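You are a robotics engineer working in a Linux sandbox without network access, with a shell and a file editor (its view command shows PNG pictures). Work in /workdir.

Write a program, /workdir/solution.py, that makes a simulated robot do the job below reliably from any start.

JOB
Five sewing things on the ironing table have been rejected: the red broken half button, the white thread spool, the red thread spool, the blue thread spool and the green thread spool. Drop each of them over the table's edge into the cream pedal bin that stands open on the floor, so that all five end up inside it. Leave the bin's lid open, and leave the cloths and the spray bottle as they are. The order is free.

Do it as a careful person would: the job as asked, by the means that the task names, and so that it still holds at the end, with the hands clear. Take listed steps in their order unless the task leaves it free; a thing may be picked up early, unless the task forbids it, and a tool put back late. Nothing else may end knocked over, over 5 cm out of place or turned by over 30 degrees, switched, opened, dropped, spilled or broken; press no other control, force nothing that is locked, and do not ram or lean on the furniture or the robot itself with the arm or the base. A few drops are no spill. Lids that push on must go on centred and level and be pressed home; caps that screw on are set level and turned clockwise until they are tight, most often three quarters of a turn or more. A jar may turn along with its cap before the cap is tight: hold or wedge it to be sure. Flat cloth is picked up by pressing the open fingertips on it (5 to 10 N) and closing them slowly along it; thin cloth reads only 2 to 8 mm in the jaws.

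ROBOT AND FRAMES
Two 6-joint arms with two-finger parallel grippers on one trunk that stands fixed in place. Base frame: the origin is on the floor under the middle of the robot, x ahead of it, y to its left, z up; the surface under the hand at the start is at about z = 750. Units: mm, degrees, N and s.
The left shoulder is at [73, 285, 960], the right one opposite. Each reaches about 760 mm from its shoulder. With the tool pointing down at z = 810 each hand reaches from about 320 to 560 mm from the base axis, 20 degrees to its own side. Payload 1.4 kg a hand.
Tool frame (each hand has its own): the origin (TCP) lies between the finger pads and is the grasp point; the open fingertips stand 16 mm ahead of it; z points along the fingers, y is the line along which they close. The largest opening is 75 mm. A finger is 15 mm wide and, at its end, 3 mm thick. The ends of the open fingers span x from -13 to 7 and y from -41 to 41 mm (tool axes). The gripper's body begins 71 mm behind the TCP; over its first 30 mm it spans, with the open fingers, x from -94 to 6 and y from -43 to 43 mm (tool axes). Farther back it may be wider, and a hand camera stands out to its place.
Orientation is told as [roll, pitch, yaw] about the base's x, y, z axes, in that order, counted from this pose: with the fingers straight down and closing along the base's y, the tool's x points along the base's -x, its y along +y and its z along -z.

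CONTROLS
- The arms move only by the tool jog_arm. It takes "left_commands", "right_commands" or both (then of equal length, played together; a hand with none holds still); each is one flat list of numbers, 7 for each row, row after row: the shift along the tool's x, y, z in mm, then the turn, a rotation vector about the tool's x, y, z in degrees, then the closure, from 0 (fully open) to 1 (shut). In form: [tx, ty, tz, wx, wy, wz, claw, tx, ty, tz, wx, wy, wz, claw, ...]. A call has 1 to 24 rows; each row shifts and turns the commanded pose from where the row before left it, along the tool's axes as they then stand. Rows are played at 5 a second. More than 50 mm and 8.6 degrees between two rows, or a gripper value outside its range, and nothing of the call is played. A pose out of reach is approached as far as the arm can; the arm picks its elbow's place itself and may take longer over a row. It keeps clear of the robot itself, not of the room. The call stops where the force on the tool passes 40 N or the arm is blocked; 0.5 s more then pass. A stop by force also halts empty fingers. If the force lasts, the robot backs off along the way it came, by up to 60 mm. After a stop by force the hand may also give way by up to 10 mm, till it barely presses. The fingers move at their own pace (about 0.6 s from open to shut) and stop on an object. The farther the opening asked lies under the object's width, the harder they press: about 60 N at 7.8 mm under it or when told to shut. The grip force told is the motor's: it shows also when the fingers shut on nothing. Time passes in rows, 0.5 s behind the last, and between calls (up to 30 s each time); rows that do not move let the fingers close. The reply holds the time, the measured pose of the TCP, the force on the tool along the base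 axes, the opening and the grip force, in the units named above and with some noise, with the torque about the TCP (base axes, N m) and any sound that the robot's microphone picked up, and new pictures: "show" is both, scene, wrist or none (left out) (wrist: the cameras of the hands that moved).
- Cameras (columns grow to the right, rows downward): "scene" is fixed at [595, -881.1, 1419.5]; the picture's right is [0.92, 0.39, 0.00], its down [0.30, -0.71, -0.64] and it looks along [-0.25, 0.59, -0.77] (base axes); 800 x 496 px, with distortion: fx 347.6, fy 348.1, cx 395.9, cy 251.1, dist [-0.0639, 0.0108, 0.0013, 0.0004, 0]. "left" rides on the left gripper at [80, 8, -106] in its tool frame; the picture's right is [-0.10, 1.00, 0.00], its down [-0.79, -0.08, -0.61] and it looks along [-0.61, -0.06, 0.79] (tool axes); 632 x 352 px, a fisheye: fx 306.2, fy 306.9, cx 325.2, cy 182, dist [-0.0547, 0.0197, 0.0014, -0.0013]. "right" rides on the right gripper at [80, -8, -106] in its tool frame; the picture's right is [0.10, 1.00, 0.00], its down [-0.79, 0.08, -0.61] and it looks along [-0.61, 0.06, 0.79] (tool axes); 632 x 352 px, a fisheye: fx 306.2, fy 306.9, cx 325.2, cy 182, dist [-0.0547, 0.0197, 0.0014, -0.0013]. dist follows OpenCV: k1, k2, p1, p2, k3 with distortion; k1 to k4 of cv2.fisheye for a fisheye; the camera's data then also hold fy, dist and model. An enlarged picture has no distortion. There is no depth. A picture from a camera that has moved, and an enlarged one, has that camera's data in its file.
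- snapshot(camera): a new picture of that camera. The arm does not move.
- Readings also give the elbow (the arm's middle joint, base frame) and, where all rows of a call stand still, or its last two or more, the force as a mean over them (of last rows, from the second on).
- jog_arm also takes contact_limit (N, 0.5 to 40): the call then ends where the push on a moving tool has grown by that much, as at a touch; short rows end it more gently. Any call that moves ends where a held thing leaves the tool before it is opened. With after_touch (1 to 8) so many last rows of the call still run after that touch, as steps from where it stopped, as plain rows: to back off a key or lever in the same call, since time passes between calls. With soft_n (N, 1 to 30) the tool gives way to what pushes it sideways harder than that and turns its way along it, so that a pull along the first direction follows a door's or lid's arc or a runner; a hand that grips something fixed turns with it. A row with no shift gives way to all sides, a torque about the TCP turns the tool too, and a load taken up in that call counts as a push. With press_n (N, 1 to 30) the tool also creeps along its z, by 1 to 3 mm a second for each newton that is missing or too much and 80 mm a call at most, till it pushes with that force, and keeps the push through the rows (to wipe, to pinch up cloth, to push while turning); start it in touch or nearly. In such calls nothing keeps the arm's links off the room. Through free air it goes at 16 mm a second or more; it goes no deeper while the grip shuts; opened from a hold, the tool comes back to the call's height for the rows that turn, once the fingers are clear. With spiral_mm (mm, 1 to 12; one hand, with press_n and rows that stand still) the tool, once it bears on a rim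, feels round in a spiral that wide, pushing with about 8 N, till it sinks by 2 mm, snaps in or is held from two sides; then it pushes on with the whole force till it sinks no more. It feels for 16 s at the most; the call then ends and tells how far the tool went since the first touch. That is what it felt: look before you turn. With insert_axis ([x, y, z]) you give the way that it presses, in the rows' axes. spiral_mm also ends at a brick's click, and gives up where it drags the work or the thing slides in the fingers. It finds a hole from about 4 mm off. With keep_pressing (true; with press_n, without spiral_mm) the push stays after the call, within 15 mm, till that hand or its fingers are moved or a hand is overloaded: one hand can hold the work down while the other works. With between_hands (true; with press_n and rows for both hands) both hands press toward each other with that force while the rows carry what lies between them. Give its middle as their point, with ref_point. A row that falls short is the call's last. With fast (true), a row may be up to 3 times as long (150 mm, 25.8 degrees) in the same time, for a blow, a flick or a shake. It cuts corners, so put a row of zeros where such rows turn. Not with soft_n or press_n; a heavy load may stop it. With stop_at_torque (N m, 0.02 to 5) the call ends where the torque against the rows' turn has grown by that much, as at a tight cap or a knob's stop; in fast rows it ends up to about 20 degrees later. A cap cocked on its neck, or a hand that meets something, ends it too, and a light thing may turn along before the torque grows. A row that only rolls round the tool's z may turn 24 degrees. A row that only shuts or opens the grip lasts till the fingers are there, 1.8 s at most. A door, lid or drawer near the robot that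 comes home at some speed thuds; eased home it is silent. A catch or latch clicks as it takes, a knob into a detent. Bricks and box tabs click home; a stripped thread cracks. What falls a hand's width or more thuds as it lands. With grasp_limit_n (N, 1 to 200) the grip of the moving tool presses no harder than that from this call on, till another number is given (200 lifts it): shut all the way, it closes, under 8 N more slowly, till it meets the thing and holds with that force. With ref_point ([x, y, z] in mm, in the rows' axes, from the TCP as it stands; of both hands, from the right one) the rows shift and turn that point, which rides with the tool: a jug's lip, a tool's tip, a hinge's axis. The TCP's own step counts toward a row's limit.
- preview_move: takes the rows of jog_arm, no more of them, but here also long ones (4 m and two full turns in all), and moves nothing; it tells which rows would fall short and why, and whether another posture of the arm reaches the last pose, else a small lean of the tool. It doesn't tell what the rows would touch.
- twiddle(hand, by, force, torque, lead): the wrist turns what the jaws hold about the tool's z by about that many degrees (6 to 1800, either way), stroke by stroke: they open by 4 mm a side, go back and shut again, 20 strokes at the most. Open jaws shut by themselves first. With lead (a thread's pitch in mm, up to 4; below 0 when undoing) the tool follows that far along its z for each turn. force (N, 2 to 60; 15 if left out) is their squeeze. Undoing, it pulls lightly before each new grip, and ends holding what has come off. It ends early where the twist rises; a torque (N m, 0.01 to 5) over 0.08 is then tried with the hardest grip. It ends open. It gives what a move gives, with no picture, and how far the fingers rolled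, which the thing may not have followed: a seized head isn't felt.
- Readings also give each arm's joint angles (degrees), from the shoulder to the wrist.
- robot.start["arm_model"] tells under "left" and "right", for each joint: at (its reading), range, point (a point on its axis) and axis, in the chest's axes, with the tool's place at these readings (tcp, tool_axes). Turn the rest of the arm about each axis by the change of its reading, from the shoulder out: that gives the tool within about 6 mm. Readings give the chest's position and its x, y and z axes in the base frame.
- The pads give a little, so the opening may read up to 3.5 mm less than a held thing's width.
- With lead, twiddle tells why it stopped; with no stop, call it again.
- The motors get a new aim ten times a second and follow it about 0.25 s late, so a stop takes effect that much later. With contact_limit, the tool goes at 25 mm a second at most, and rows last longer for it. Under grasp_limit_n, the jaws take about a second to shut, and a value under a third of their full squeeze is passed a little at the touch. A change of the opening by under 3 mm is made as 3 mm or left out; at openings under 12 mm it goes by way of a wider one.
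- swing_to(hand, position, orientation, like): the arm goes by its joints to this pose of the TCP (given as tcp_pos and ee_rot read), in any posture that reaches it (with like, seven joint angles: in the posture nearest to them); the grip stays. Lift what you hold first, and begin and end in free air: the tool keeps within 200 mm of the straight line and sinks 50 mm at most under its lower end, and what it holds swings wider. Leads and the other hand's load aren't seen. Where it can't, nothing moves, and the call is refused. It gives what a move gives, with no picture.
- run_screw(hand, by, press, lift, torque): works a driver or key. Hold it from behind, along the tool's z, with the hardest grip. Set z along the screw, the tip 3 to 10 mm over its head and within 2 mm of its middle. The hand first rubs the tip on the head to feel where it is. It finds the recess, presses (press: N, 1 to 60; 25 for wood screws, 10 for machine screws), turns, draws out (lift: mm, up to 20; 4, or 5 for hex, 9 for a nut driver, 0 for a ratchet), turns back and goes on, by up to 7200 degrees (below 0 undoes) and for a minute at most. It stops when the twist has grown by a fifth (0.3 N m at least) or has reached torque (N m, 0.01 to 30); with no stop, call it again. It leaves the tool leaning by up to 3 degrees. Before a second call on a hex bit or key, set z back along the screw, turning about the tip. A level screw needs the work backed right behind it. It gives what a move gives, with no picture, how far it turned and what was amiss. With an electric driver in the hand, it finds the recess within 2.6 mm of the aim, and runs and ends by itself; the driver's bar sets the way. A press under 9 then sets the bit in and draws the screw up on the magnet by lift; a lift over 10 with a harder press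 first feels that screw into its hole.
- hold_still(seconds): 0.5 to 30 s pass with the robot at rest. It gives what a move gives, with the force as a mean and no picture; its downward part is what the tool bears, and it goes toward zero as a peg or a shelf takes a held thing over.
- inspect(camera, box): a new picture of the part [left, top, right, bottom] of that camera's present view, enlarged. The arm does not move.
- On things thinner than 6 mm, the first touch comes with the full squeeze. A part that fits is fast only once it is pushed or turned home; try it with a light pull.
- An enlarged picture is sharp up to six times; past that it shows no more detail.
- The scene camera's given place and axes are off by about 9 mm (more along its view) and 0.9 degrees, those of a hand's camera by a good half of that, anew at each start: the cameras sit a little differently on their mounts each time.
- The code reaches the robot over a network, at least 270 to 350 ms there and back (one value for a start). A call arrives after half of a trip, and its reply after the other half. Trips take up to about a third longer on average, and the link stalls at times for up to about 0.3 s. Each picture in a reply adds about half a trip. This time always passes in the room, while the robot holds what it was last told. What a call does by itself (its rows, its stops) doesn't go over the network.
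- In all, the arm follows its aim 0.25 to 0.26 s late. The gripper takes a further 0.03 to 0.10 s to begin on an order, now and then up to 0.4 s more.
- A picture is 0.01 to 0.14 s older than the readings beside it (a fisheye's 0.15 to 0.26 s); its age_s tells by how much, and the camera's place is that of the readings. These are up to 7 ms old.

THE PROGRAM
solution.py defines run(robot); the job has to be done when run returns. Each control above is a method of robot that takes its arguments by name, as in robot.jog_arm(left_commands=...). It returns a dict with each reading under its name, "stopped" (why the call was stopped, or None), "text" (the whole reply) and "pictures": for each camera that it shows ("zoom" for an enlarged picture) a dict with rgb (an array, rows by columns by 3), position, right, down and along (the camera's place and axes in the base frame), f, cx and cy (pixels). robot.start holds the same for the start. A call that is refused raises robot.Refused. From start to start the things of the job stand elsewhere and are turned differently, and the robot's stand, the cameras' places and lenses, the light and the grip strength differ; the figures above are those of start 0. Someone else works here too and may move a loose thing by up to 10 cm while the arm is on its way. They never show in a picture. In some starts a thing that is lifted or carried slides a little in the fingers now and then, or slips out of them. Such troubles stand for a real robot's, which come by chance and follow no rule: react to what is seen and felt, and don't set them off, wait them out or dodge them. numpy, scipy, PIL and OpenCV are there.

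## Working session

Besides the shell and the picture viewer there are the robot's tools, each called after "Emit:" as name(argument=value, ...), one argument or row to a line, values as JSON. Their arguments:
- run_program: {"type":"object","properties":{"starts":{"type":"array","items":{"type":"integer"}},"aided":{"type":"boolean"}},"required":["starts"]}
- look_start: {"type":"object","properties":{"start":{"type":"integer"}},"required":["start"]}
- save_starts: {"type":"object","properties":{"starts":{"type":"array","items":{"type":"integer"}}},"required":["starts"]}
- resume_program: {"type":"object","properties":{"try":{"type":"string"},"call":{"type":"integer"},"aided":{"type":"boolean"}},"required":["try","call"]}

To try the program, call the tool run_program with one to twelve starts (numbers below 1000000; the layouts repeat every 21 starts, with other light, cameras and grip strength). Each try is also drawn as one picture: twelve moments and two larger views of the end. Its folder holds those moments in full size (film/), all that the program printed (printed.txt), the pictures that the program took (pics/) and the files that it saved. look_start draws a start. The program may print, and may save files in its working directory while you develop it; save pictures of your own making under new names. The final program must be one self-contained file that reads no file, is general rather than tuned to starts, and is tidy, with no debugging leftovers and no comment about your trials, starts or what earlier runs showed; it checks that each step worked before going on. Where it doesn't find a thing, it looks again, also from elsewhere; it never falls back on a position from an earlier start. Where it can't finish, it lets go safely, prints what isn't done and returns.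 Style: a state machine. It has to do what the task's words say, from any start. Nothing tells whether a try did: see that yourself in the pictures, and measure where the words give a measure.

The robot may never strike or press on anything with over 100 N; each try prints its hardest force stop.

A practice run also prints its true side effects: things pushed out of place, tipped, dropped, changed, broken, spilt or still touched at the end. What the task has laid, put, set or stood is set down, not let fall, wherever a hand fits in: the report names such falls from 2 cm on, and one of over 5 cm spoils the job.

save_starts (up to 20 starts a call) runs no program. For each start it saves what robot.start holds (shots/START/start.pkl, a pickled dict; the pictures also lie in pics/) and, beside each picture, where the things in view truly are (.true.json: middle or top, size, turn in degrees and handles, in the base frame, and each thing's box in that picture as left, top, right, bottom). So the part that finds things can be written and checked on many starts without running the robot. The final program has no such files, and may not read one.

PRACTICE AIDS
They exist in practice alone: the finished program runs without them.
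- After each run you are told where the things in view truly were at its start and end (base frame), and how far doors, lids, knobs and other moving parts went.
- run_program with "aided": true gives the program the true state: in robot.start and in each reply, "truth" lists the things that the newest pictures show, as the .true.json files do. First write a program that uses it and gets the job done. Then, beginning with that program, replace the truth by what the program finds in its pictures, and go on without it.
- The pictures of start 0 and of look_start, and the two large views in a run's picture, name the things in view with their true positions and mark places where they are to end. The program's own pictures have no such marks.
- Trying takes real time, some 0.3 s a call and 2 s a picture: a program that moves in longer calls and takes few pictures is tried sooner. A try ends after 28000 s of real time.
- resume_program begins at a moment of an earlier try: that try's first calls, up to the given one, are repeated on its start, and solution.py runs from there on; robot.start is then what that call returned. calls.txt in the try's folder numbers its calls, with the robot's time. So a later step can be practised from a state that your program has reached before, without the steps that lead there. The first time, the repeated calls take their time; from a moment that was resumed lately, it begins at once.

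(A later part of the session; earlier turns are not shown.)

```bash
cd /workdir; cat > dev/mont.py <<'E'
import sys, cv2, numpy as np
def mont(files, out, cols, scale=1.0, labels=None):
    ims=[]
    for k,f in enumerate(files):
        im=cv2.imread(f) if isinstance(f,str) else f.copy()
        im=cv2.resize(im,None,fx=scale,fy=scale,interpolation=cv2.INTER_AREA if scale<1 else cv2.INTER_CUBIC)
        if labels: 
            cv2.putText(im,str(labels[k]),(4,18),0,0.6,(0,0,0),3); cv2.putText(im,str(labels[k]),(4,18),0,0.6,(0,255,255),1)
        ims.append(im)
    h=max(i.shape[0] for i in ims); w=max(i.shape[1] for i in ims)
    rows=(len(ims)+cols-1)//cols
    M=np.zeros((rows*h,cols*w,3),np.uint8)
    for k,im in enumerate(ims):
        M[(k//cols)*h:(k//cols)*h+im.shape[0],(k%cols)*w:(k%cols)*w+im.shape[1]]=im
    cv2.imwrite(out,M)
if __name__=='__main__':
    out,cols,scale=sys.argv[1],int(sys.argv[2]),float(sys.argv[3])
    fs=sys.argv[4:]
    mont(fs,out,cols,scale,[f.replace('/pics','').replace('.png','')[-22:] for f in fs])
E
python3 dev/mont.py view/a.png 3 0.8 shots/{1,2,3,4,7,9,18,19,20}/pics/000_scene.png
python3 dev/mont.py view/b.png 3 1 shots/{0,1,2,3,4,7,9,14,18,19,20,33}/pics/000_right.png
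```

```text
(no output)
```

View /workdir/view/a.png

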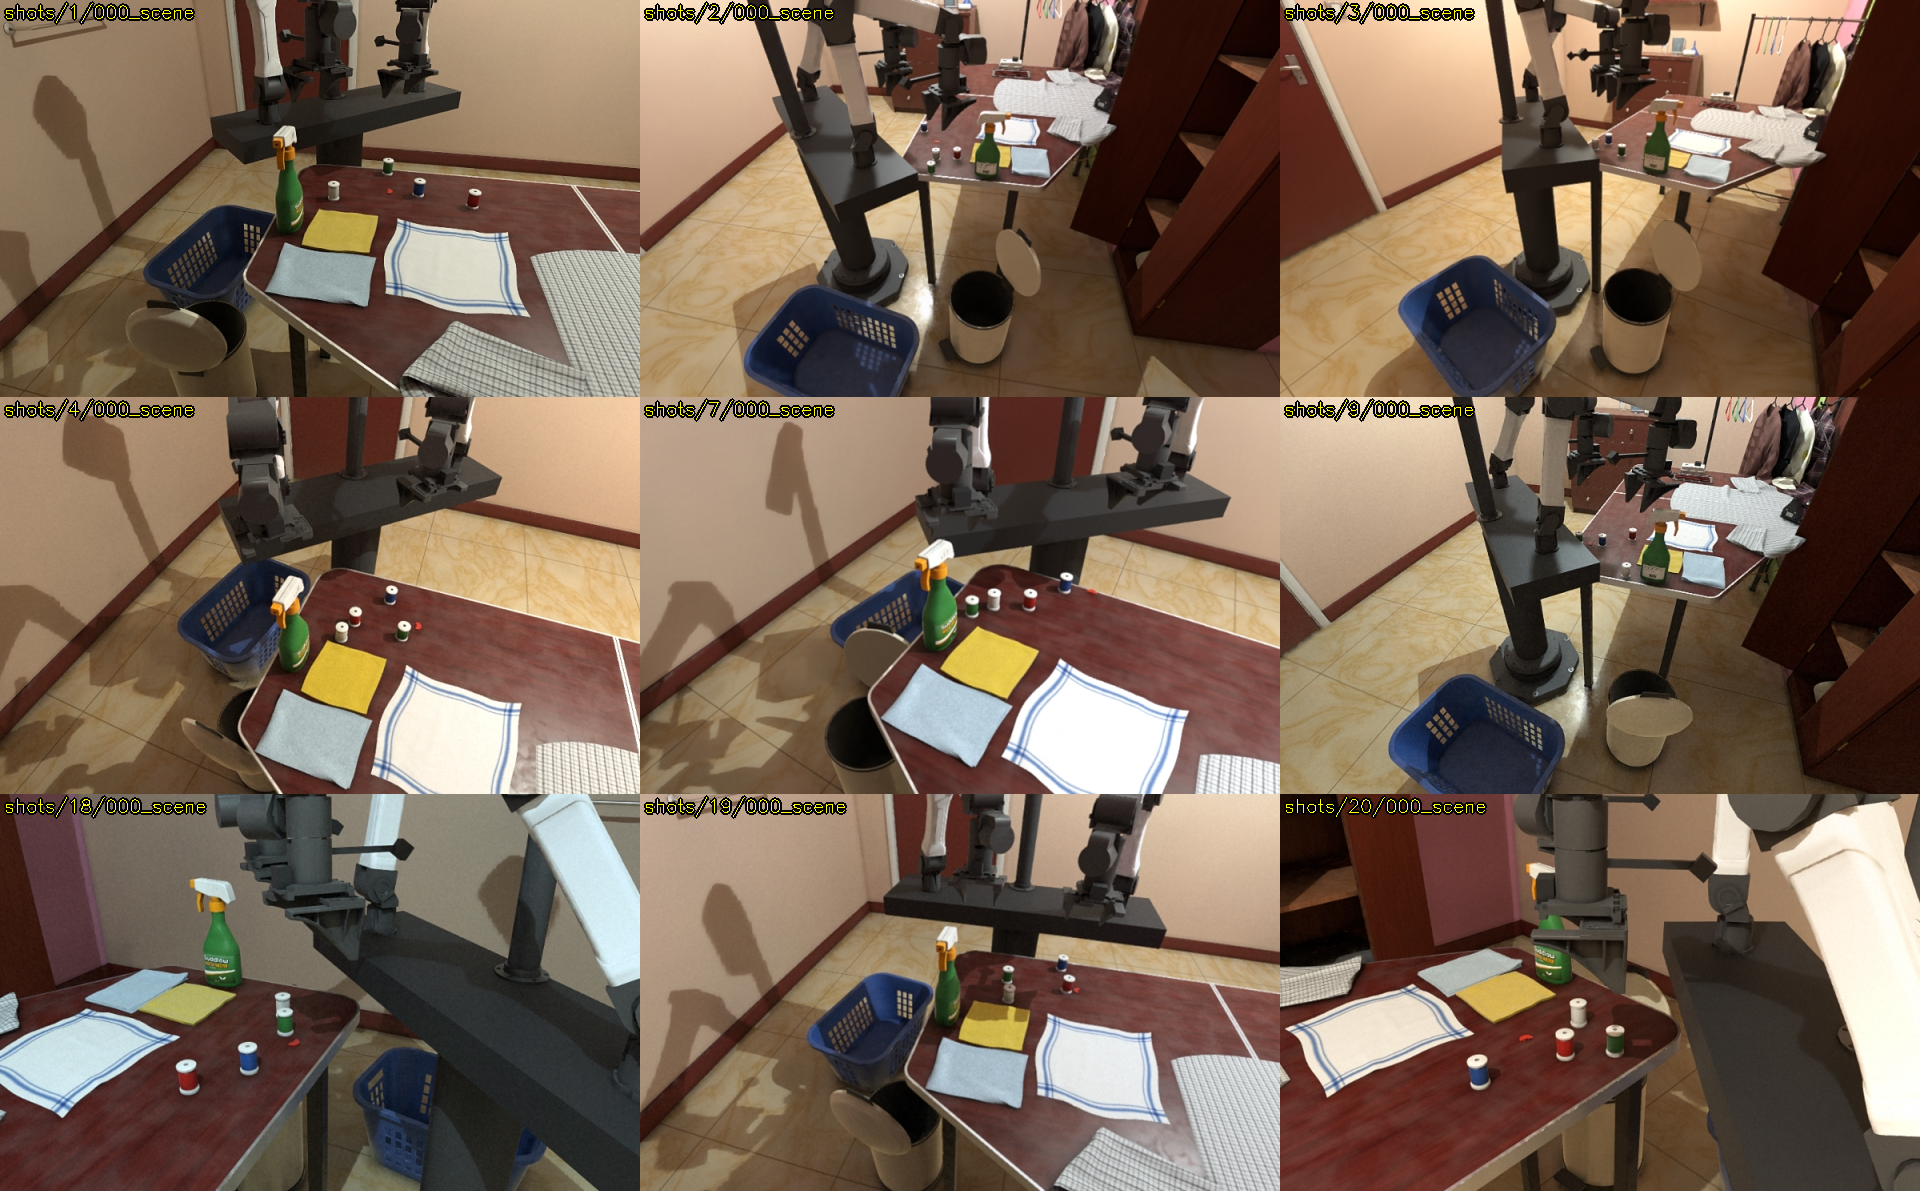

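View /workdir/view/b.png

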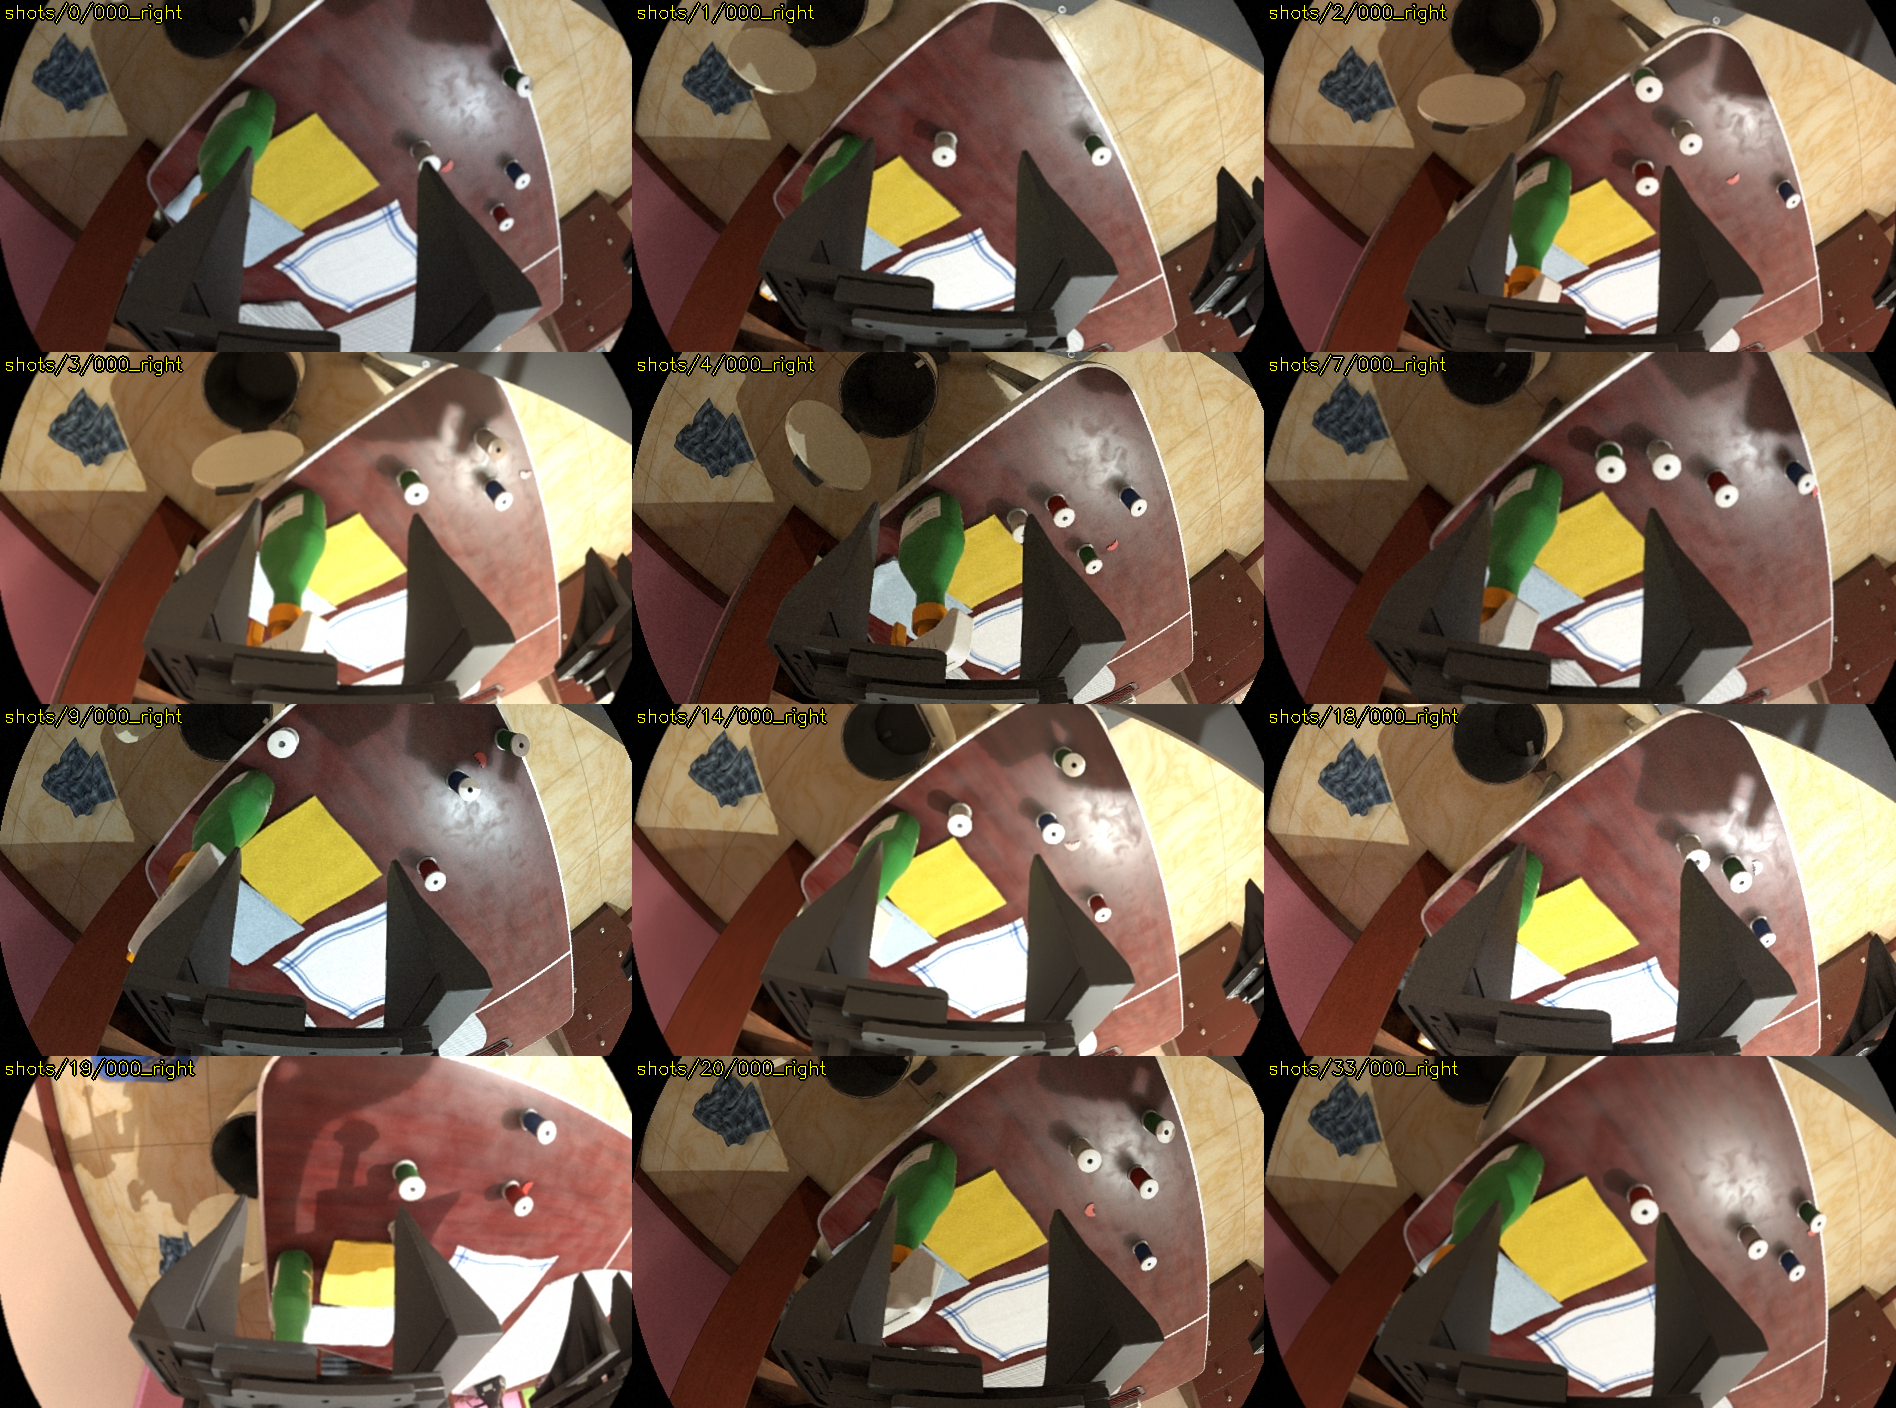

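```bash
cd /workdir; cat > dev/geo.py <<'E'
import numpy as np, cv2, json, pickle
from scipy.spatial.transform import Rotation as Rot
from scipy.optimize import least_squares
R0=np.diag([-1.,1.,-1.])
def rpy2R(rpy): return Rot.from_euler('xyz',rpy,degrees=True).as_matrix()@R0
def camR(p): return np.array([p['right'],p['down'],p['along']],float).T
def project(p,X,R=None,C=None):
    R=camR(p) if R is None else R; C=np.array(p['position']) if C is None else C
    P=(np.atleast_2d(X)-C)@R
    m=p.get('model'); d=p.get('dist')
    if m=='fisheye':
        r=np.hypot(P[:,0],P[:,1]); th=np.arctan2(r,P[:,2])
        td=th*(1+d[0]*th**2+d[1]*th**4+d[2]*th**6+d[3]*th**8)
        x=P[:,0]/np.maximum(r,1e-9)*td; y=P[:,1]/np.maximum(r,1e-9)*td
    else:
        x=P[:,0]/P[:,2]; y=P[:,1]/P[:,2]
        if d is not None:
            r2=x*x+y*y; k=1+d[0]*r2+d[1]*r2**2+d[4]*r2**3
            x,y=x*k+2*d[2]*x*y+d[3]*(r2+2*x*x), y*k+d[2]*(r2+2*y*y)+2*d[3]*x*y
    return np.c_[p['f']*x+p['cx'],p.get('fy',p['f'])*y+p['cy']]
def corners(t):
    c=np.array(t['centre']); s=np.array(t['size'])/2; a=np.radians(t['yaw'])
    if 'foot_top_z' in t: c[2]=np.mean(t['foot_top_z'])
    Rz=np.array([[np.cos(a),-np.sin(a),0],[np.sin(a),np.cos(a),0],[0,0,1]])
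    return c+np.array([[i,j,k] for i in(-1,1) for j in(-1,1) for k in(-1,1)])*s@Rz.T
def truepose(p,things,verbose=False):
    H,W=p['rgb'].shape[:2]
    T=[t for t in things if 'size' in t and 'box' in t and not t.get('tilt')]
    R=camR(p); C=np.array(p['position'])
    def res(v):
        R2=Rot.from_rotvec(v[:3]).as_matrix()@R; out=[]
        for t in T:
            uv=project(p,corners(t),R2,C+v[3:]); b=np.r_[uv.min(0),uv.max(0)]
            ok=(np.array(t['box'])>0)&(np.array(t['box'])<[W-1,H-1,W-1,H-1])
            out+=list((b-t['box'])*ok)
        return np.r_[out,v[3:]/30]
    s=least_squares(res,np.zeros(6),x_scale=[.01]*3+[1]*3,loss='soft_l1')
    return s.x,np.sqrt(np.mean(s.fun[:-3]**2)),s.fun
E
cat > dev/e1.py <<'E'
import sys; sys.path.insert(0,'dev')
from geo import *
np.set_printoptions(precision=1,suppress=True,linewidth=160)
for i in range(0,20):
    s=pickle.load(open(f'shots/{i}/start.pkl','rb'))
    o=''
    for c in('right','left','scene'):
        th=json.load(open(f'shots/{i}/pics/000_{c}.true.json'))['things']
        v,r,f=truepose(s['pictures'][c],th)
        o+=f' | {c[0]} {np.degrees(v[:3])} {v[3:]} {r:.1f}'
    print(i,o)
E
python3 dev/e1.py
```

```text
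0  | r [ 2.  -3.8 -2.8] [-31.1  -0.1 -13.1] 19.5 | l [ 3.5 -2.  -4.2] [ 2.8  8.2 -5.2] 26.2 | s [0.2 1.4 0.6] [ 8.2  2.3 -1.1] 3.3
1  | r [ 0.7 -2.3  0.6] [-19.3  -8.7   2.2] 4.0 | l [ 0.2 -1.2 -1.7] [-11.   -6.9  -4.6] 6.2 | s [ 0.1  1.4 -1.6] [ -7.5 -36.6   4.2] 5.4
2  | r [ 0.8  1.4 -0.7] [-4.9 -5.9  9.3] 11.9 | l [ 0.4  2.1 -2.7] [ 7.  17.8  3.8] 8.0 | s [-2.2 -0.8 -1.3] [-46.9 -10.2  44. ] 5.3
3  | r [ 1.  -3.8 -3.6] [-37.7  -1.1   0.3] 10.6 | l [ 6.2  2.  -3.2] [ 13.2 -22.9  30.9] 18.3 | s [ 0.  -0.1 -2.2] [-53.7 -21.   25.3] 5.6
4  | r [ 0.8 -6.6 -5.2] [-81.1  23.    3.5] 7.9 | l [2.9 2.  2.1] [-0.2 -7.3 10.1] 13.2 | s [-1.5 -0.1 -0.3] [ 22.7 -22.7  52.7] 10.7
5  | r [ 1.7 -2.  -1.5] [-26.9   1.   16.2] 16.2 | l [ 4.7  0.8 -0.9] [  8.6 -16.8  11.6] 20.4 | s [-0.3 -0.4  0.1] [-0.6 -2.7 23.3] 7.5
6  | r [-0.6  2.  -4.3] [-17.    8.7  -5.7] 3.5 | l [ 1.4 -1.1 -1.7] [-0.7  3.7 -6.6] 11.1 | s [0.1 0.8 0.8] [ 19.  -25.4  32. ] 5.5
7  | r [-2.  -6.7 -2.1] [-47.3  14.9   1.5] 9.9 | l [ -1.8 -13.9   2.4] [-69.1   0.9 -39.2] 16.7 | s [-1.9  4.6  1.4] [ 93.5  12.2 -13.7] 7.6
8  | r [2.1 3.7 2. ] [ 20.5 -29.6  20. ] 5.7 | l [-1.8  0.3 -2.5] [17.1  6.4 12.1] 5.0 | s [-1.  -1.3 -0.4] [ -3.4 -29.8  31.9] 4.2
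9  | r [ 1.   0.9 -2.1] [-20.2   4.7  13.8] 5.5 | l [ 2.3  0.7 -1.9] [-0.7 -4.3  7.1] 3.2 | s [-0.2 -0.3 -0.3] [-24.8  -5.3   3.7] 2.1
10  | r [-3.8  3.5  2.5] [-2.3 -1.6 27.3] 11.0 | l [ 3.7 -0.1 -3. ] [ 9.7 -2.4  7.8] 26.2 | s [0.3 1.1 1. ] [ 30.1 -65.8  14.8] 5.7
11  | r [ 1.7 -2.   1. ] [-26.5 -18.4  19.2] 16.1 | l [ 1.8  2.2 -2.8] [-10.9  20.2  10.4] 21.5 | s [-0.4 -0.8  0.6] [ -1.5 -35.9   5. ] 2.2
12  | r [-2.2 -1.   1.6] [-33.9  16.7  -2. ] 4.9 | l [ 5.6 -2.1  0.1] [-15.7 -14.   13.2] 3.9 | s [-0.5  1.1  1.1] [28.4  1.6 46.8] 5.1
13  | r [-1.3 -6.  -3.1] [-71.3   6.5  31.3] 7.9 | l [3.4 5.4 3.1] [15.8 -5.8 17.7] 13.7 | s [ 0.7  2.5 -2.1] [ 35.8 -59.1 -11.6] 4.7
14  | r [-2.2  1.   2.6] [-8.   1.3 26.2] 12.8 | l [ 2.3  2.2 -0.9] [14.3  1.3 18.2] 22.5 | s [-0.6 -0.4 -2. ] [  8.7 -42.3  13.4] 6.4
15  | r [ 3.3 -4.  -6.2] [-46.4   5.6   0.6] 9.2 | l [ 1.8 -2.6 -6. ] [-12.3   4.   -4.5] 7.4 | s [-1.5  1.2  0.7] [  2.9 -21.2  39.4] 4.2
16  | r [ 0.7 -2.8  2.9] [-25.1 -25.   26.8] 6.6 | l [-0.2 -4.2  0.9] [2.5 0.7 2.8] 10.5 | s [-1.2 -2.2 -1.3] [-10.8  -0.7  70.1] 6.1
17  | r [ 0.8  0.8 -1.4] [-7.3 -8.7 18.6] 14.5 | l [4.7 1.2 2. ] [ 6.2 -4.8  7.4] 5.3 | s [-0.9 -0.3  0.3] [ 33.9 -18.1  50.4] 6.1
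18  | r [-2.6  0.9  0.6] [ 0.5 -3.8 -1.5] 3.4 | l [ 4.5  4.3 -3.2] [20.7  5.3 29.4] 25.2 | s [ 0.4  0.9 -0. ] [ 4.2 19.6  3.3] 14.0
19  | r [ 1.6 -6.  -2.3] [-28.    0.2  -5.4] 19.8 | l [-1.3  3.2 -1.1] [14.4  8.5  9.9] 3.1 | s [-1.3  1.3  0.4] [55.3  4.2  6.5] 6.4
```

```bash
cd /workdir; cat > dev/e2.py <<'E'
import sys; sys.path.insert(0,'dev')
from geo import *
np.set_printoptions(precision=1,suppress=True,linewidth=160)
for i in (0,19):
    s=pickle.load(open(f'shots/{i}/start.pkl','rb'))
    for c in('right','scene'):
        p=s['pictures'][c]
        th=json.load(open(f'shots/{i}/pics/000_{c}.true.json'))['things']
        im=cv2.resize(p['rgb'][...,::-1],None,fx=3,fy=3,interpolation=cv2.INTER_CUBIC)
        for t in th:
            b=np.array(t['box'])*3+1
            cv2.rectangle(im,tuple(b[:2]),tuple(b[2:]),(255,0,255),1)
            if 'size' in t:
                uv=project(p,corners(t)); print(i,c,t['name'],t['box'],np.r_[uv.min(0),uv.max(0)])
                for u in uv: cv2.circle(im,tuple((u*3+1).astype(int)),2,(0,255,0),-1)
        cv2.imwrite(f'view/e2_{i}_{c}.png',im)
E
python3 dev/e2.py
```

```text
0 right thread spool [409, 138, 440, 172] [409.9 138.4 445.3 178.5]
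0 right pedal bin [148, -48, 278, 69] [161.4 -56.9 297.5  69.6]
0 right thread spool [489, 202, 514, 231] [487.9 206.  515.8 235.5]
0 right thread spool [503, 158, 530, 189] [502.9 163.  532.7 196.5]
0 right thread spool [498, 63, 537, 100] [501.6  70.5 539.  105.3]
0 right broken half button [440, 159, 454, 172] [440.3 161.2 457.4 177. ]Traceback (most recent call last):
  File "/workdir/dev/e2.py", line 11, in <module>
    b=np.array(t['box'])*3+1
               ~^^^^^^^
KeyError: 'box'
```

View /workdir/view/e2_0_right.png

```text
The path /workdir/view/e2_0_right.png does not exist. Please provide a valid path.
```

```bash
cd /workdir; sed -i "s/^        for t in th:/        for t in [t for t in th if 'box' in t]:/" dev/e2.py; python3 dev/e2.py
```

```text
0 right thread spool [409, 138, 440, 172] [409.9 138.4 445.3 178.5]
0 right pedal bin [148, -48, 278, 69] [161.4 -56.9 297.5  69.6]
0 right thread spool [489, 202, 514, 231] [487.9 206.  515.8 235.5]
0 right thread spool [503, 158, 530, 189] [502.9 163.  532.7 196.5]
0 right thread spool [498, 63, 537, 100] [501.6  70.5 539.  105.3]
0 right broken half button [440, 159, 454, 172] [440.3 161.2 457.4 177. ]
0 right water spray bottle [188, 87, 277, 222] [133.5  75.1 293.3 299.5]
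0 scene thread spool [432, 195, 444, 214] [425.9 190.2 440.6 211.2]
0 scene pedal bin [306, 342, 392, 446] [299.7 334.4 387.6 441.2]
0 scene thread spool [485, 165, 497, 183] [478.6 162.2 492.5 181.3]
0 scene thread spool [455, 161, 466, 178] [450.2 158.6 461.5 176.6]
0 scene thread spool [405, 164, 414, 181] [399.5 159.8 410.9 178.4]
0 scene broken half button [448, 198, 455, 204] [442.4 194.  451.1 200.9]
0 scene water spray bottle [382, 187, 410, 279] [370.3 174.3 414.3 282.5]
19 right thread spool [388, 163, 396, 189] [387.7 173.9 424.9 220.2]
19 right pedal bin [206, 30, 266, 145] [205.5  38.1 318.5 168.2]
19 right thread spool [501, 123, 533, 161] [500.7 135.8 539.5 178. ]
19 right thread spool [516, 49, 559, 91] [521.   65.2 558.6 103.8]
19 right thread spool [392, 103, 426, 145] [392.6 113.7 435.8 164.2]
19 right broken half button [521, 124, 534, 139] [521.3 137.7 536.  154.7]
19 right water spray bottle [270, 194, 313, 287] [255.2 206.4 317.1 395. ]
19 scene thread spool [453, 237, 469, 263] [445.5 237.6 467.3 267. ]
19 scene pedal bin [285, 356, 379, 504] [255.5 347.9 394.1 525.2]
19 scene thread spool [526, 226, 544, 250] [519.6 225.1 540.6 252.8]
19 scene thread spool [520, 201, 536, 222] [513.2 200.6 533.3 224.5]
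19 scene thread spool [452, 214, 468, 238] [444.9 215.  465.2 242.1]
19 scene broken half button [542, 242, 549, 249] [536.7 241.9 545.5 250.4]
19 scene water spray bottle [368, 164, 400, 291] [350.  161.1 398.4 303.8]
```

View /workdir/view/e2_0_right.png

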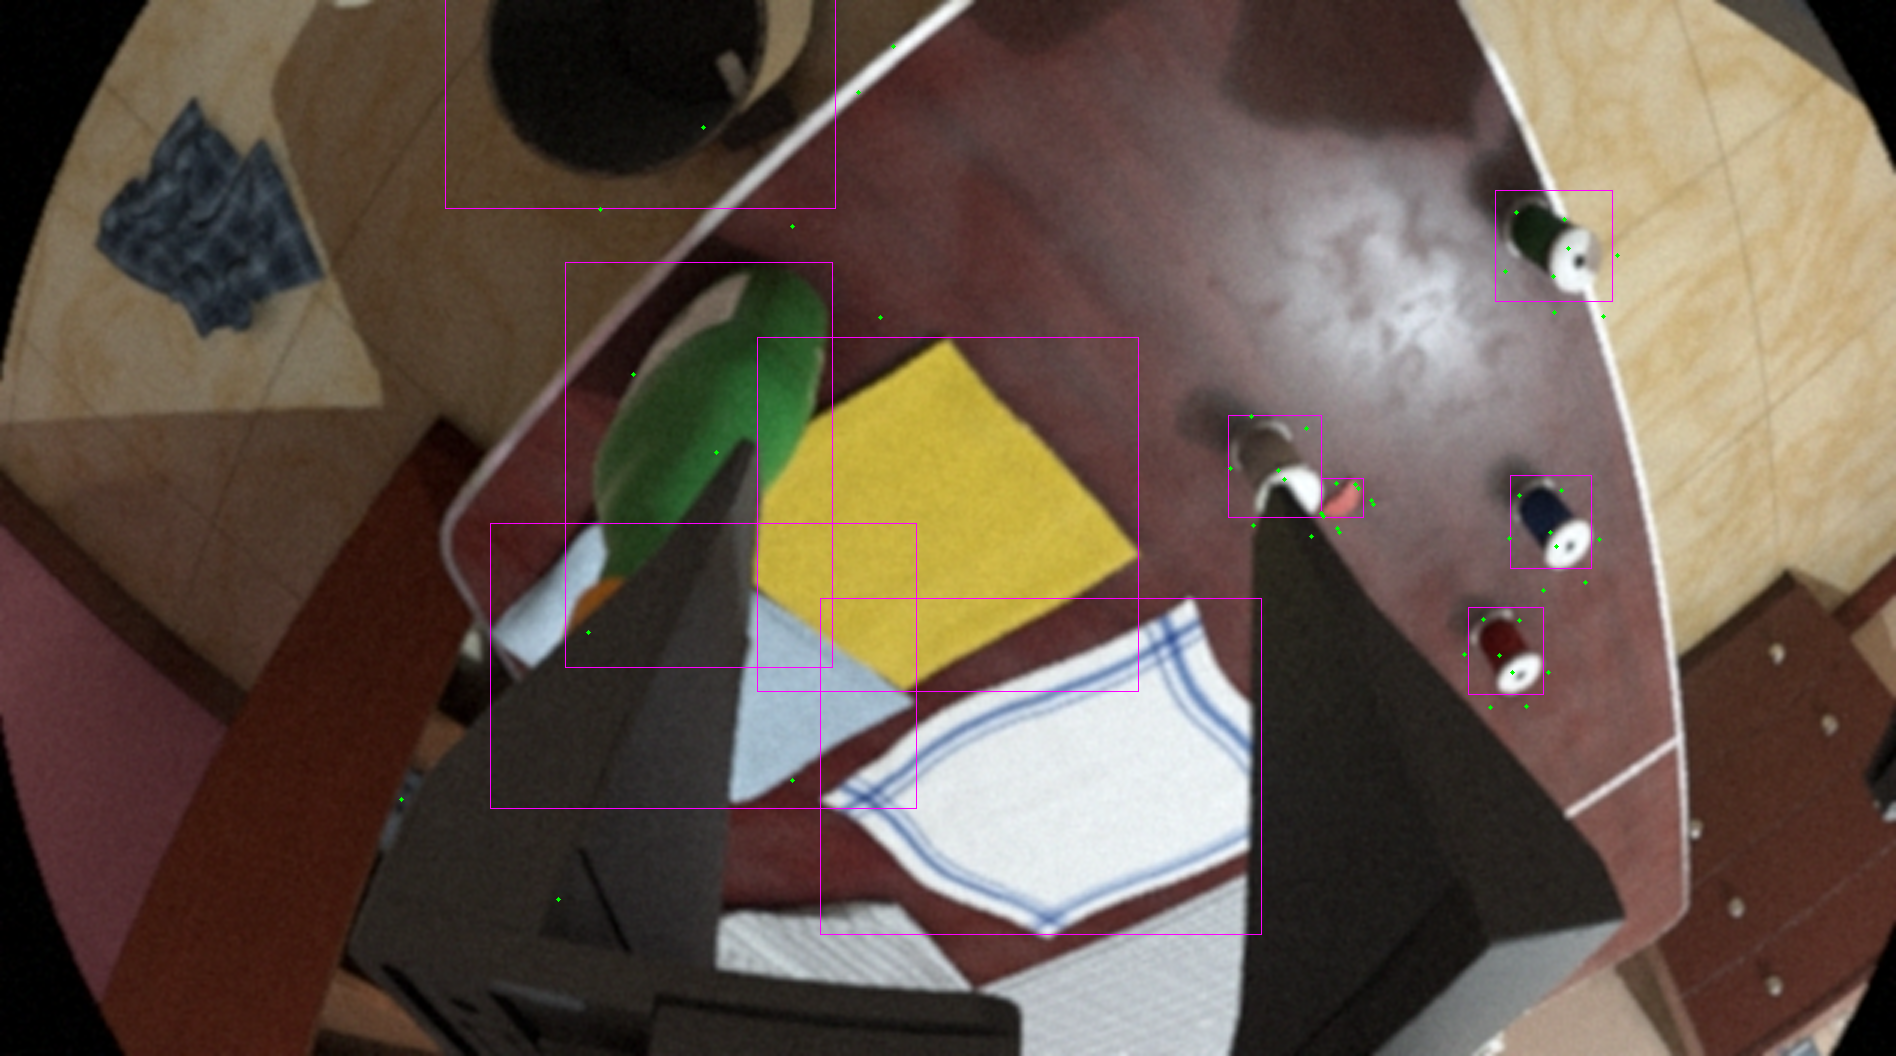

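```bash
cd /workdir; cat > dev/explib.py <<'E'
import numpy as np, cv2, pickle, time
from scipy.spatial.transform import Rotation as Rot
np.set_printoptions(precision=1,suppress=True,linewidth=170)
R0=np.diag([-1.,1.,-1.])
def rpy2R(rpy): return Rot.from_euler('xyz',rpy,degrees=True).as_matrix()@R0
def R2rpy(R): return Rot.from_matrix(R@R0).as_euler('xyz',degrees=True)
def pose(yaw=0,tilt=0,roll=0): return Rot.from_euler('xyz',[roll,-tilt,yaw],degrees=True).as_matrix()@R0
class X:
    def __init__(s,robot):
        s.r=robot; s.last=robot.start; s.log=[]; s.claw={'left':0.,'right':0.}
        s.keep('start',robot.start)
    def keep(s,tag,r):
        s.log.append((tag,r))
        if 'right_tcp_pos' in r: s.last=r
        return r
    def p(s,h='right'): return np.array(s.last[h+'_tcp_pos'])
    def R(s,h='right'): return rpy2R(s.last[h+'_ee_rot'])
    def say(s,tag,h='right'):
        r=s.last; print(tag,'t',r['time'],r[h+'_tcp_pos'],r[h+'_ee_rot'],'F',r[h+'_force'],'w',r[h+'_grip_width'],r[h+'_grip_force'],'q',r[h+'_joint angles'],r['stopped'])
    def rows(s,p0,Ra,p1,Rb,claw,step=40,ang=8):
        rv=Rot.from_matrix(Ra.T@Rb).as_rotvec(degrees=True)
        n=int(max(1,np.ceil(np.linalg.norm(p1-p0)/step),np.ceil(np.linalg.norm(rv)/ang)))
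        out=[]; R=Ra
        for i in range(n):
            out.append(list(R.T@(p1-p0)/n)+list(rv/n)+[claw]); R=R@Rot.from_rotvec(rv/n,degrees=True).as_matrix()
        return out
    def jog(s,rows,h='right',tag='jog',**k):
        for i in range(0,len(rows),24):
            r=s.keep(tag,s.r.jog_arm(**{h+'_commands':[float(v) for row in rows[i:i+24] for v in row]},**k))
        s.say(tag,h); return r
    def go(s,p,R,h='right',tag='go',step=40,**k):
        print('  aim',np.array(p,float),R2rpy(R))
        return s.jog(s.rows(s.p(h),s.R(h),np.array(p,float),R,s.claw[h],step),h,tag,**k)
    def snap(s,c,tag='snap'): return s.keep(tag,s.r.snapshot(camera=c))
    def zoom(s,c,box,tag='zoom'): return s.keep(tag,s.r.inspect(camera=c,box=[int(b) for b in box]))
    def save(s): pickle.dump(s.log,open('log.pkl','wb'))
E
cat > dev/x1.py <<'E'
def run(robot):
    x=X(robot)
    try:
        x.say('start')
        for i in range(3): r=x.jog([[0]*7],tag='zero')
        print(r['text']); print(r.keys())
        x.go([300,330,1000],pose(0),'left')
        x.go([300,-200,1000],pose(0))
        for i in range(2): x.jog([[0]*7],tag='zero')
        r=x.snap('right'); print(r['text']); print(r.keys())
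        r=x.zoom('right',[200,40,450,200]); print(r['text']); print({k:(v if k!='rgb' else v.shape) for k,v in r['pictures']['zoom'].items()})
        r=x.zoom('scene',[230,0,530,250])
        for d in ([2,0,0],[2,0,0],[2,0,0],[-2,0,0],[-2,0,0],[-2,0,0],[0,0,2],[0,0,2],[0,0,2],[0,0,-2],[0,0,-2],[0,0,-2],[0,2,0],[0,2,0],[0,-2,0],[0,-2,0]):
            x.jog([d+[0,0,0,0]],tag=str(d))
        for p,R in (([400,-130,900],pose(30)),([400,-130,850],pose(30)),([450,-80,870],pose(30,20)),([380,-100,870],pose(-30)),([380,-100,870],pose(70)),([300,-250,1020],pose(0)),([270,-560,1020],pose(-45))):
            x.go(p,R); x.jog([[0]*7],tag='zero'); x.snap('right')
        x.go([270,-590,850],pose(-60)); x.snap('right'); x.snap('scene')
        for z in (750,650,550,450):
            rows=x.rows(x.p(),x.R(),np.array([280,-590.,z]),pose(-60),0,step=50)
            print(z,robot.preview_move(right_commands=[float(v) for r in rows for v in r])['text'])
    finally: x.save()
E
cat dev/explib.py dev/x1.py > solution.py
```

```text
(no output)
```

Emit:
run_program(
  starts=[0],
  aided=true,
)

```text
start 0: the program ran to its end; ended at 56 s after 54 calls; force stops 0; side effects: none; picture: runs/003_start0/film.png
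truly, at the start (base frame, mm): thread spool middle [414.0, -182.0, 771.0], turned 175.0 degrees; pedal bin middle [293.0, -581.0, 172.0], turned 116.0 degrees; thread spool middle [518.0, 2.0, 771.0], turned -89.0 degrees; thread spool middle [430.0, -14.0, 771.0], turned -165.0 degrees; thread spool middle [291.0, -81.0, 771.0], turned 99.0 degrees; broken half button middle [440.0, -132.0, 752.0], turned -34.0 degrees; water spray bottle trigger middle [411.0, -432.0, 930.0], turned to -0.0 degrees (shut 0.0, open 20.0); water spray bottle middle [389.0, -410.0, 862.0], turned 135.0 degrees; yellow duster middle [470.0, -328.0, 753.0], its own corners [[473.0, -227.0, 753.0], [374.0, -322.0, 754.0], [465.0, -425.0, 753.0], [565.0, -330.0, 755.0]], 100% lying open; blue tray cloth middle [560.0, -438.0, 752.0], its own corners [[579.0, -324.0, 751.0], [571.0, -332.0, 752.0], [578.0, -333.0, 753.0], [583.0, -337.0, 753.0]], 26% lying open; handkerchief middle [672.0, -213.0, 751.0], its own corners [[676.0, -33.0, 751.0], [502.0, -194.0, 752.0], [664.0, -375.0, 752.0], [838.0, -214.0, 751.0]], 100% lying open
truly, at the end (base frame, mm): thread spool middle [414.0, -182.0, 771.0], turned 175.0 degrees; pedal bin middle [293.0, -581.0, 172.0], turned 116.0 degrees; thread spool middle [518.0, 2.0, 771.0], turned -89.0 degrees; thread spool middle [430.0, -14.0, 771.0], turned -165.0 degrees; thread spool middle [291.0, -81.0, 771.0], turned 99.0 degrees; broken half button middle [440.0, -132.0, 752.0], turned -34.0 degrees; water spray bottle middle [389.0, -410.0, 862.0], turned 135.0 degrees; water spray bottle trigger middle [411.0, -432.0, 930.0], turned to -0.0 degrees (shut 0.0, open 20.0); blue tray cloth middle [560.0, -438.0, 752.0], its own corners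 [[579.0, -324.0, 751.0], [571.0, -332.0, 752.0], [578.0, -333.0, 753.0], [583.0, -337.0, 753.0]], 26% lying open; yellow duster middle [470.0, -328.0, 753.0], its own corners [[473.0, -227.0, 753.0], [374.0, -322.0, 754.0], [465.0, -425.0, 753.0], [565.0, -330.0, 755.0]], 100% lying open; pedal bin lid middle [161.0, -646.0, 474.0], turned to 94.0 degrees (shut 0.0, open 94.0)
truly, parts that move: water spray bottle trigger turns from 0 (shut) to 20 (open) degrees: -0 at the start, -0 to -0 on the way, -0 at the end; pedal bin lid turns from 0 (shut) to 94 (open) degrees: 94 at the start, 94 to 94 on the way, 94 at the end
] [0.4, -0.1, -0.1] F [-1.6, 0.5, -1.1] w 74.9 0.0 q [19.5, 6.1, 0.0, 93.7, 80.0, 89.7, 19.5] None
  aim [ 400. -130.  900.] [ 0.  0. 30.]
go t 28.3 [402.0, -134.6, 900.9] [-0.2, -0.1, 29.4] F [-0.3, -0.5, 0.0] w 74.9 0.0 q [26.3, 35.5, 0.0, 75.9, 68.5, 90.2, -3.1] None
zero t 29.3 [402.0, -134.5, 900.8] [-0.2, -0.1, 29.4] F [-2.5, -1.3, -0.9] w 74.9 0.0 q [26.3, 35.5, 0.0, 75.9, 68.5, 90.2, -3.1] None
  aim [ 400. -130.  850.] [ 0.  0. 30.]
go t 31.0 [402.9, -128.3, 854.2] [-0.2, -0.4, 30.2] F [1.4, -0.7, 2.3] w 74.9 0.0 q [27.0, 38.4, 0.0, 82.0, 59.2, 90.2, -3.2] None
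zero t 32.0 [402.8, -128.4, 854.2] [-0.2, -0.4, 30.2] F [1.3, 0.0, 1.2] w 74.9 0.1 q [27.0, 38.4, 0.0, 82.0, 59.2, 90.2, -3.2] None
  aim [450. -80. 870.] [  0. -20.  30.]
go t 34.0 [447.0, -82.4, 860.9] [-0.2, -18.4, 30.8] F [7.5, 3.9, -0.7] w 74.9 0.0 q [29.4, 34.4, 0.0, 86.7, 40.5, 89.8, -1.3] None
zero t 35.0 [446.9, -82.3, 860.7] [-0.3, -18.4, 30.8] F [3.5, 1.8, 0.2] w 74.9 0.0 q [29.4, 34.4, 0.0, 86.7, 40.5, 89.8, -1.3] None
  aim [ 380. -100.  870.] [  0.   0. -30.]
go t 37.9 [379.2, -95.0, 867.2] [0.6, -0.2, -29.8] F [2.7, 1.3, 0.5] w 74.9 0.1 q [27.1, 31.7, 0.0, 89.8, 57.9, 89.9, 56.9] None
zero t 38.9 [379.2, -95.1, 867.2] [0.5, -0.2, -29.8] F [4.0, 2.7, 0.6] w 74.9 0.1 q [27.1, 31.7, 0.0, 89.8, 57.9, 89.9, 56.9] None
  aim [ 380. -100.  870.] [ 0.  0. 70.]
go t 42.7 [379.6, -101.8, 870.5] [0.4, 0.2, 68.8] F [4.9, 2.9, -0.3] w 74.9 0.0 q [35.4, 34.7, 0.0, 84.4, 61.3, 89.8, -33.4] None
zero t 43.8 [379.4, -101.8, 870.5] [0.4, 0.2, 68.8] F [4.9, 2.4, -0.2] w 74.9 0.1 q [35.4, 34.7, 0.0, 84.4, 61.3, 89.7, -33.4] None
  aim [ 300. -250. 1020.] [0. 0. 0.]
go t 46.8 [299.7, -253.3, 1017.4] [0.1, 0.1, 1.5] F [0.2, 0.1, -2.5] w 74.9 0.0 q [9.5, 3.9, 0.0, 92.0, 84.1, 89.9, 8.0] None
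zero t 47.8 [299.7, -253.4, 1017.4] [0.1, 0.1, 1.5] F [-0.6, 0.1, -1.0] w 74.9 0.0 q [9.5, 3.9, 0.0, 92.0, 84.1, 89.9, 7.9] None
  aim [ 270. -560. 1020.] [  0.   0. -45.]
go t 50.7 [269.1, -529.0, 1022.3] [0.3, -1.0, -41.3] F [-2.3, 3.3, -3.0] w 74.9 0.1 q [-47.0, 18.3, 0.0, 73.4, 87.3, 89.6, -5.8] None
zero t 51.7 [269.2, -529.0, 1022.3] [0.3, -1.1, -41.3] F [-2.6, 3.3, -2.3] w 74.9 0.1 q [-47.0, 18.3, 0.0, 73.4, 87.3, 89.6, -5.7] None
  aim [ 270. -590.  850.] [  0.   0. -60.]
go t 54.0 [274.2, -589.6, 852.3] [0.3, -0.5, -59.4] F [0.7, -0.1, 2.1] w 74.9 0.0 q [-54.2, 33.4, 0.0, 90.6, 55.5, 89.7, 5.1] None
750 every row is in reach
650 every row is in reach
550 every row is in reach
450 every row is in reach
```

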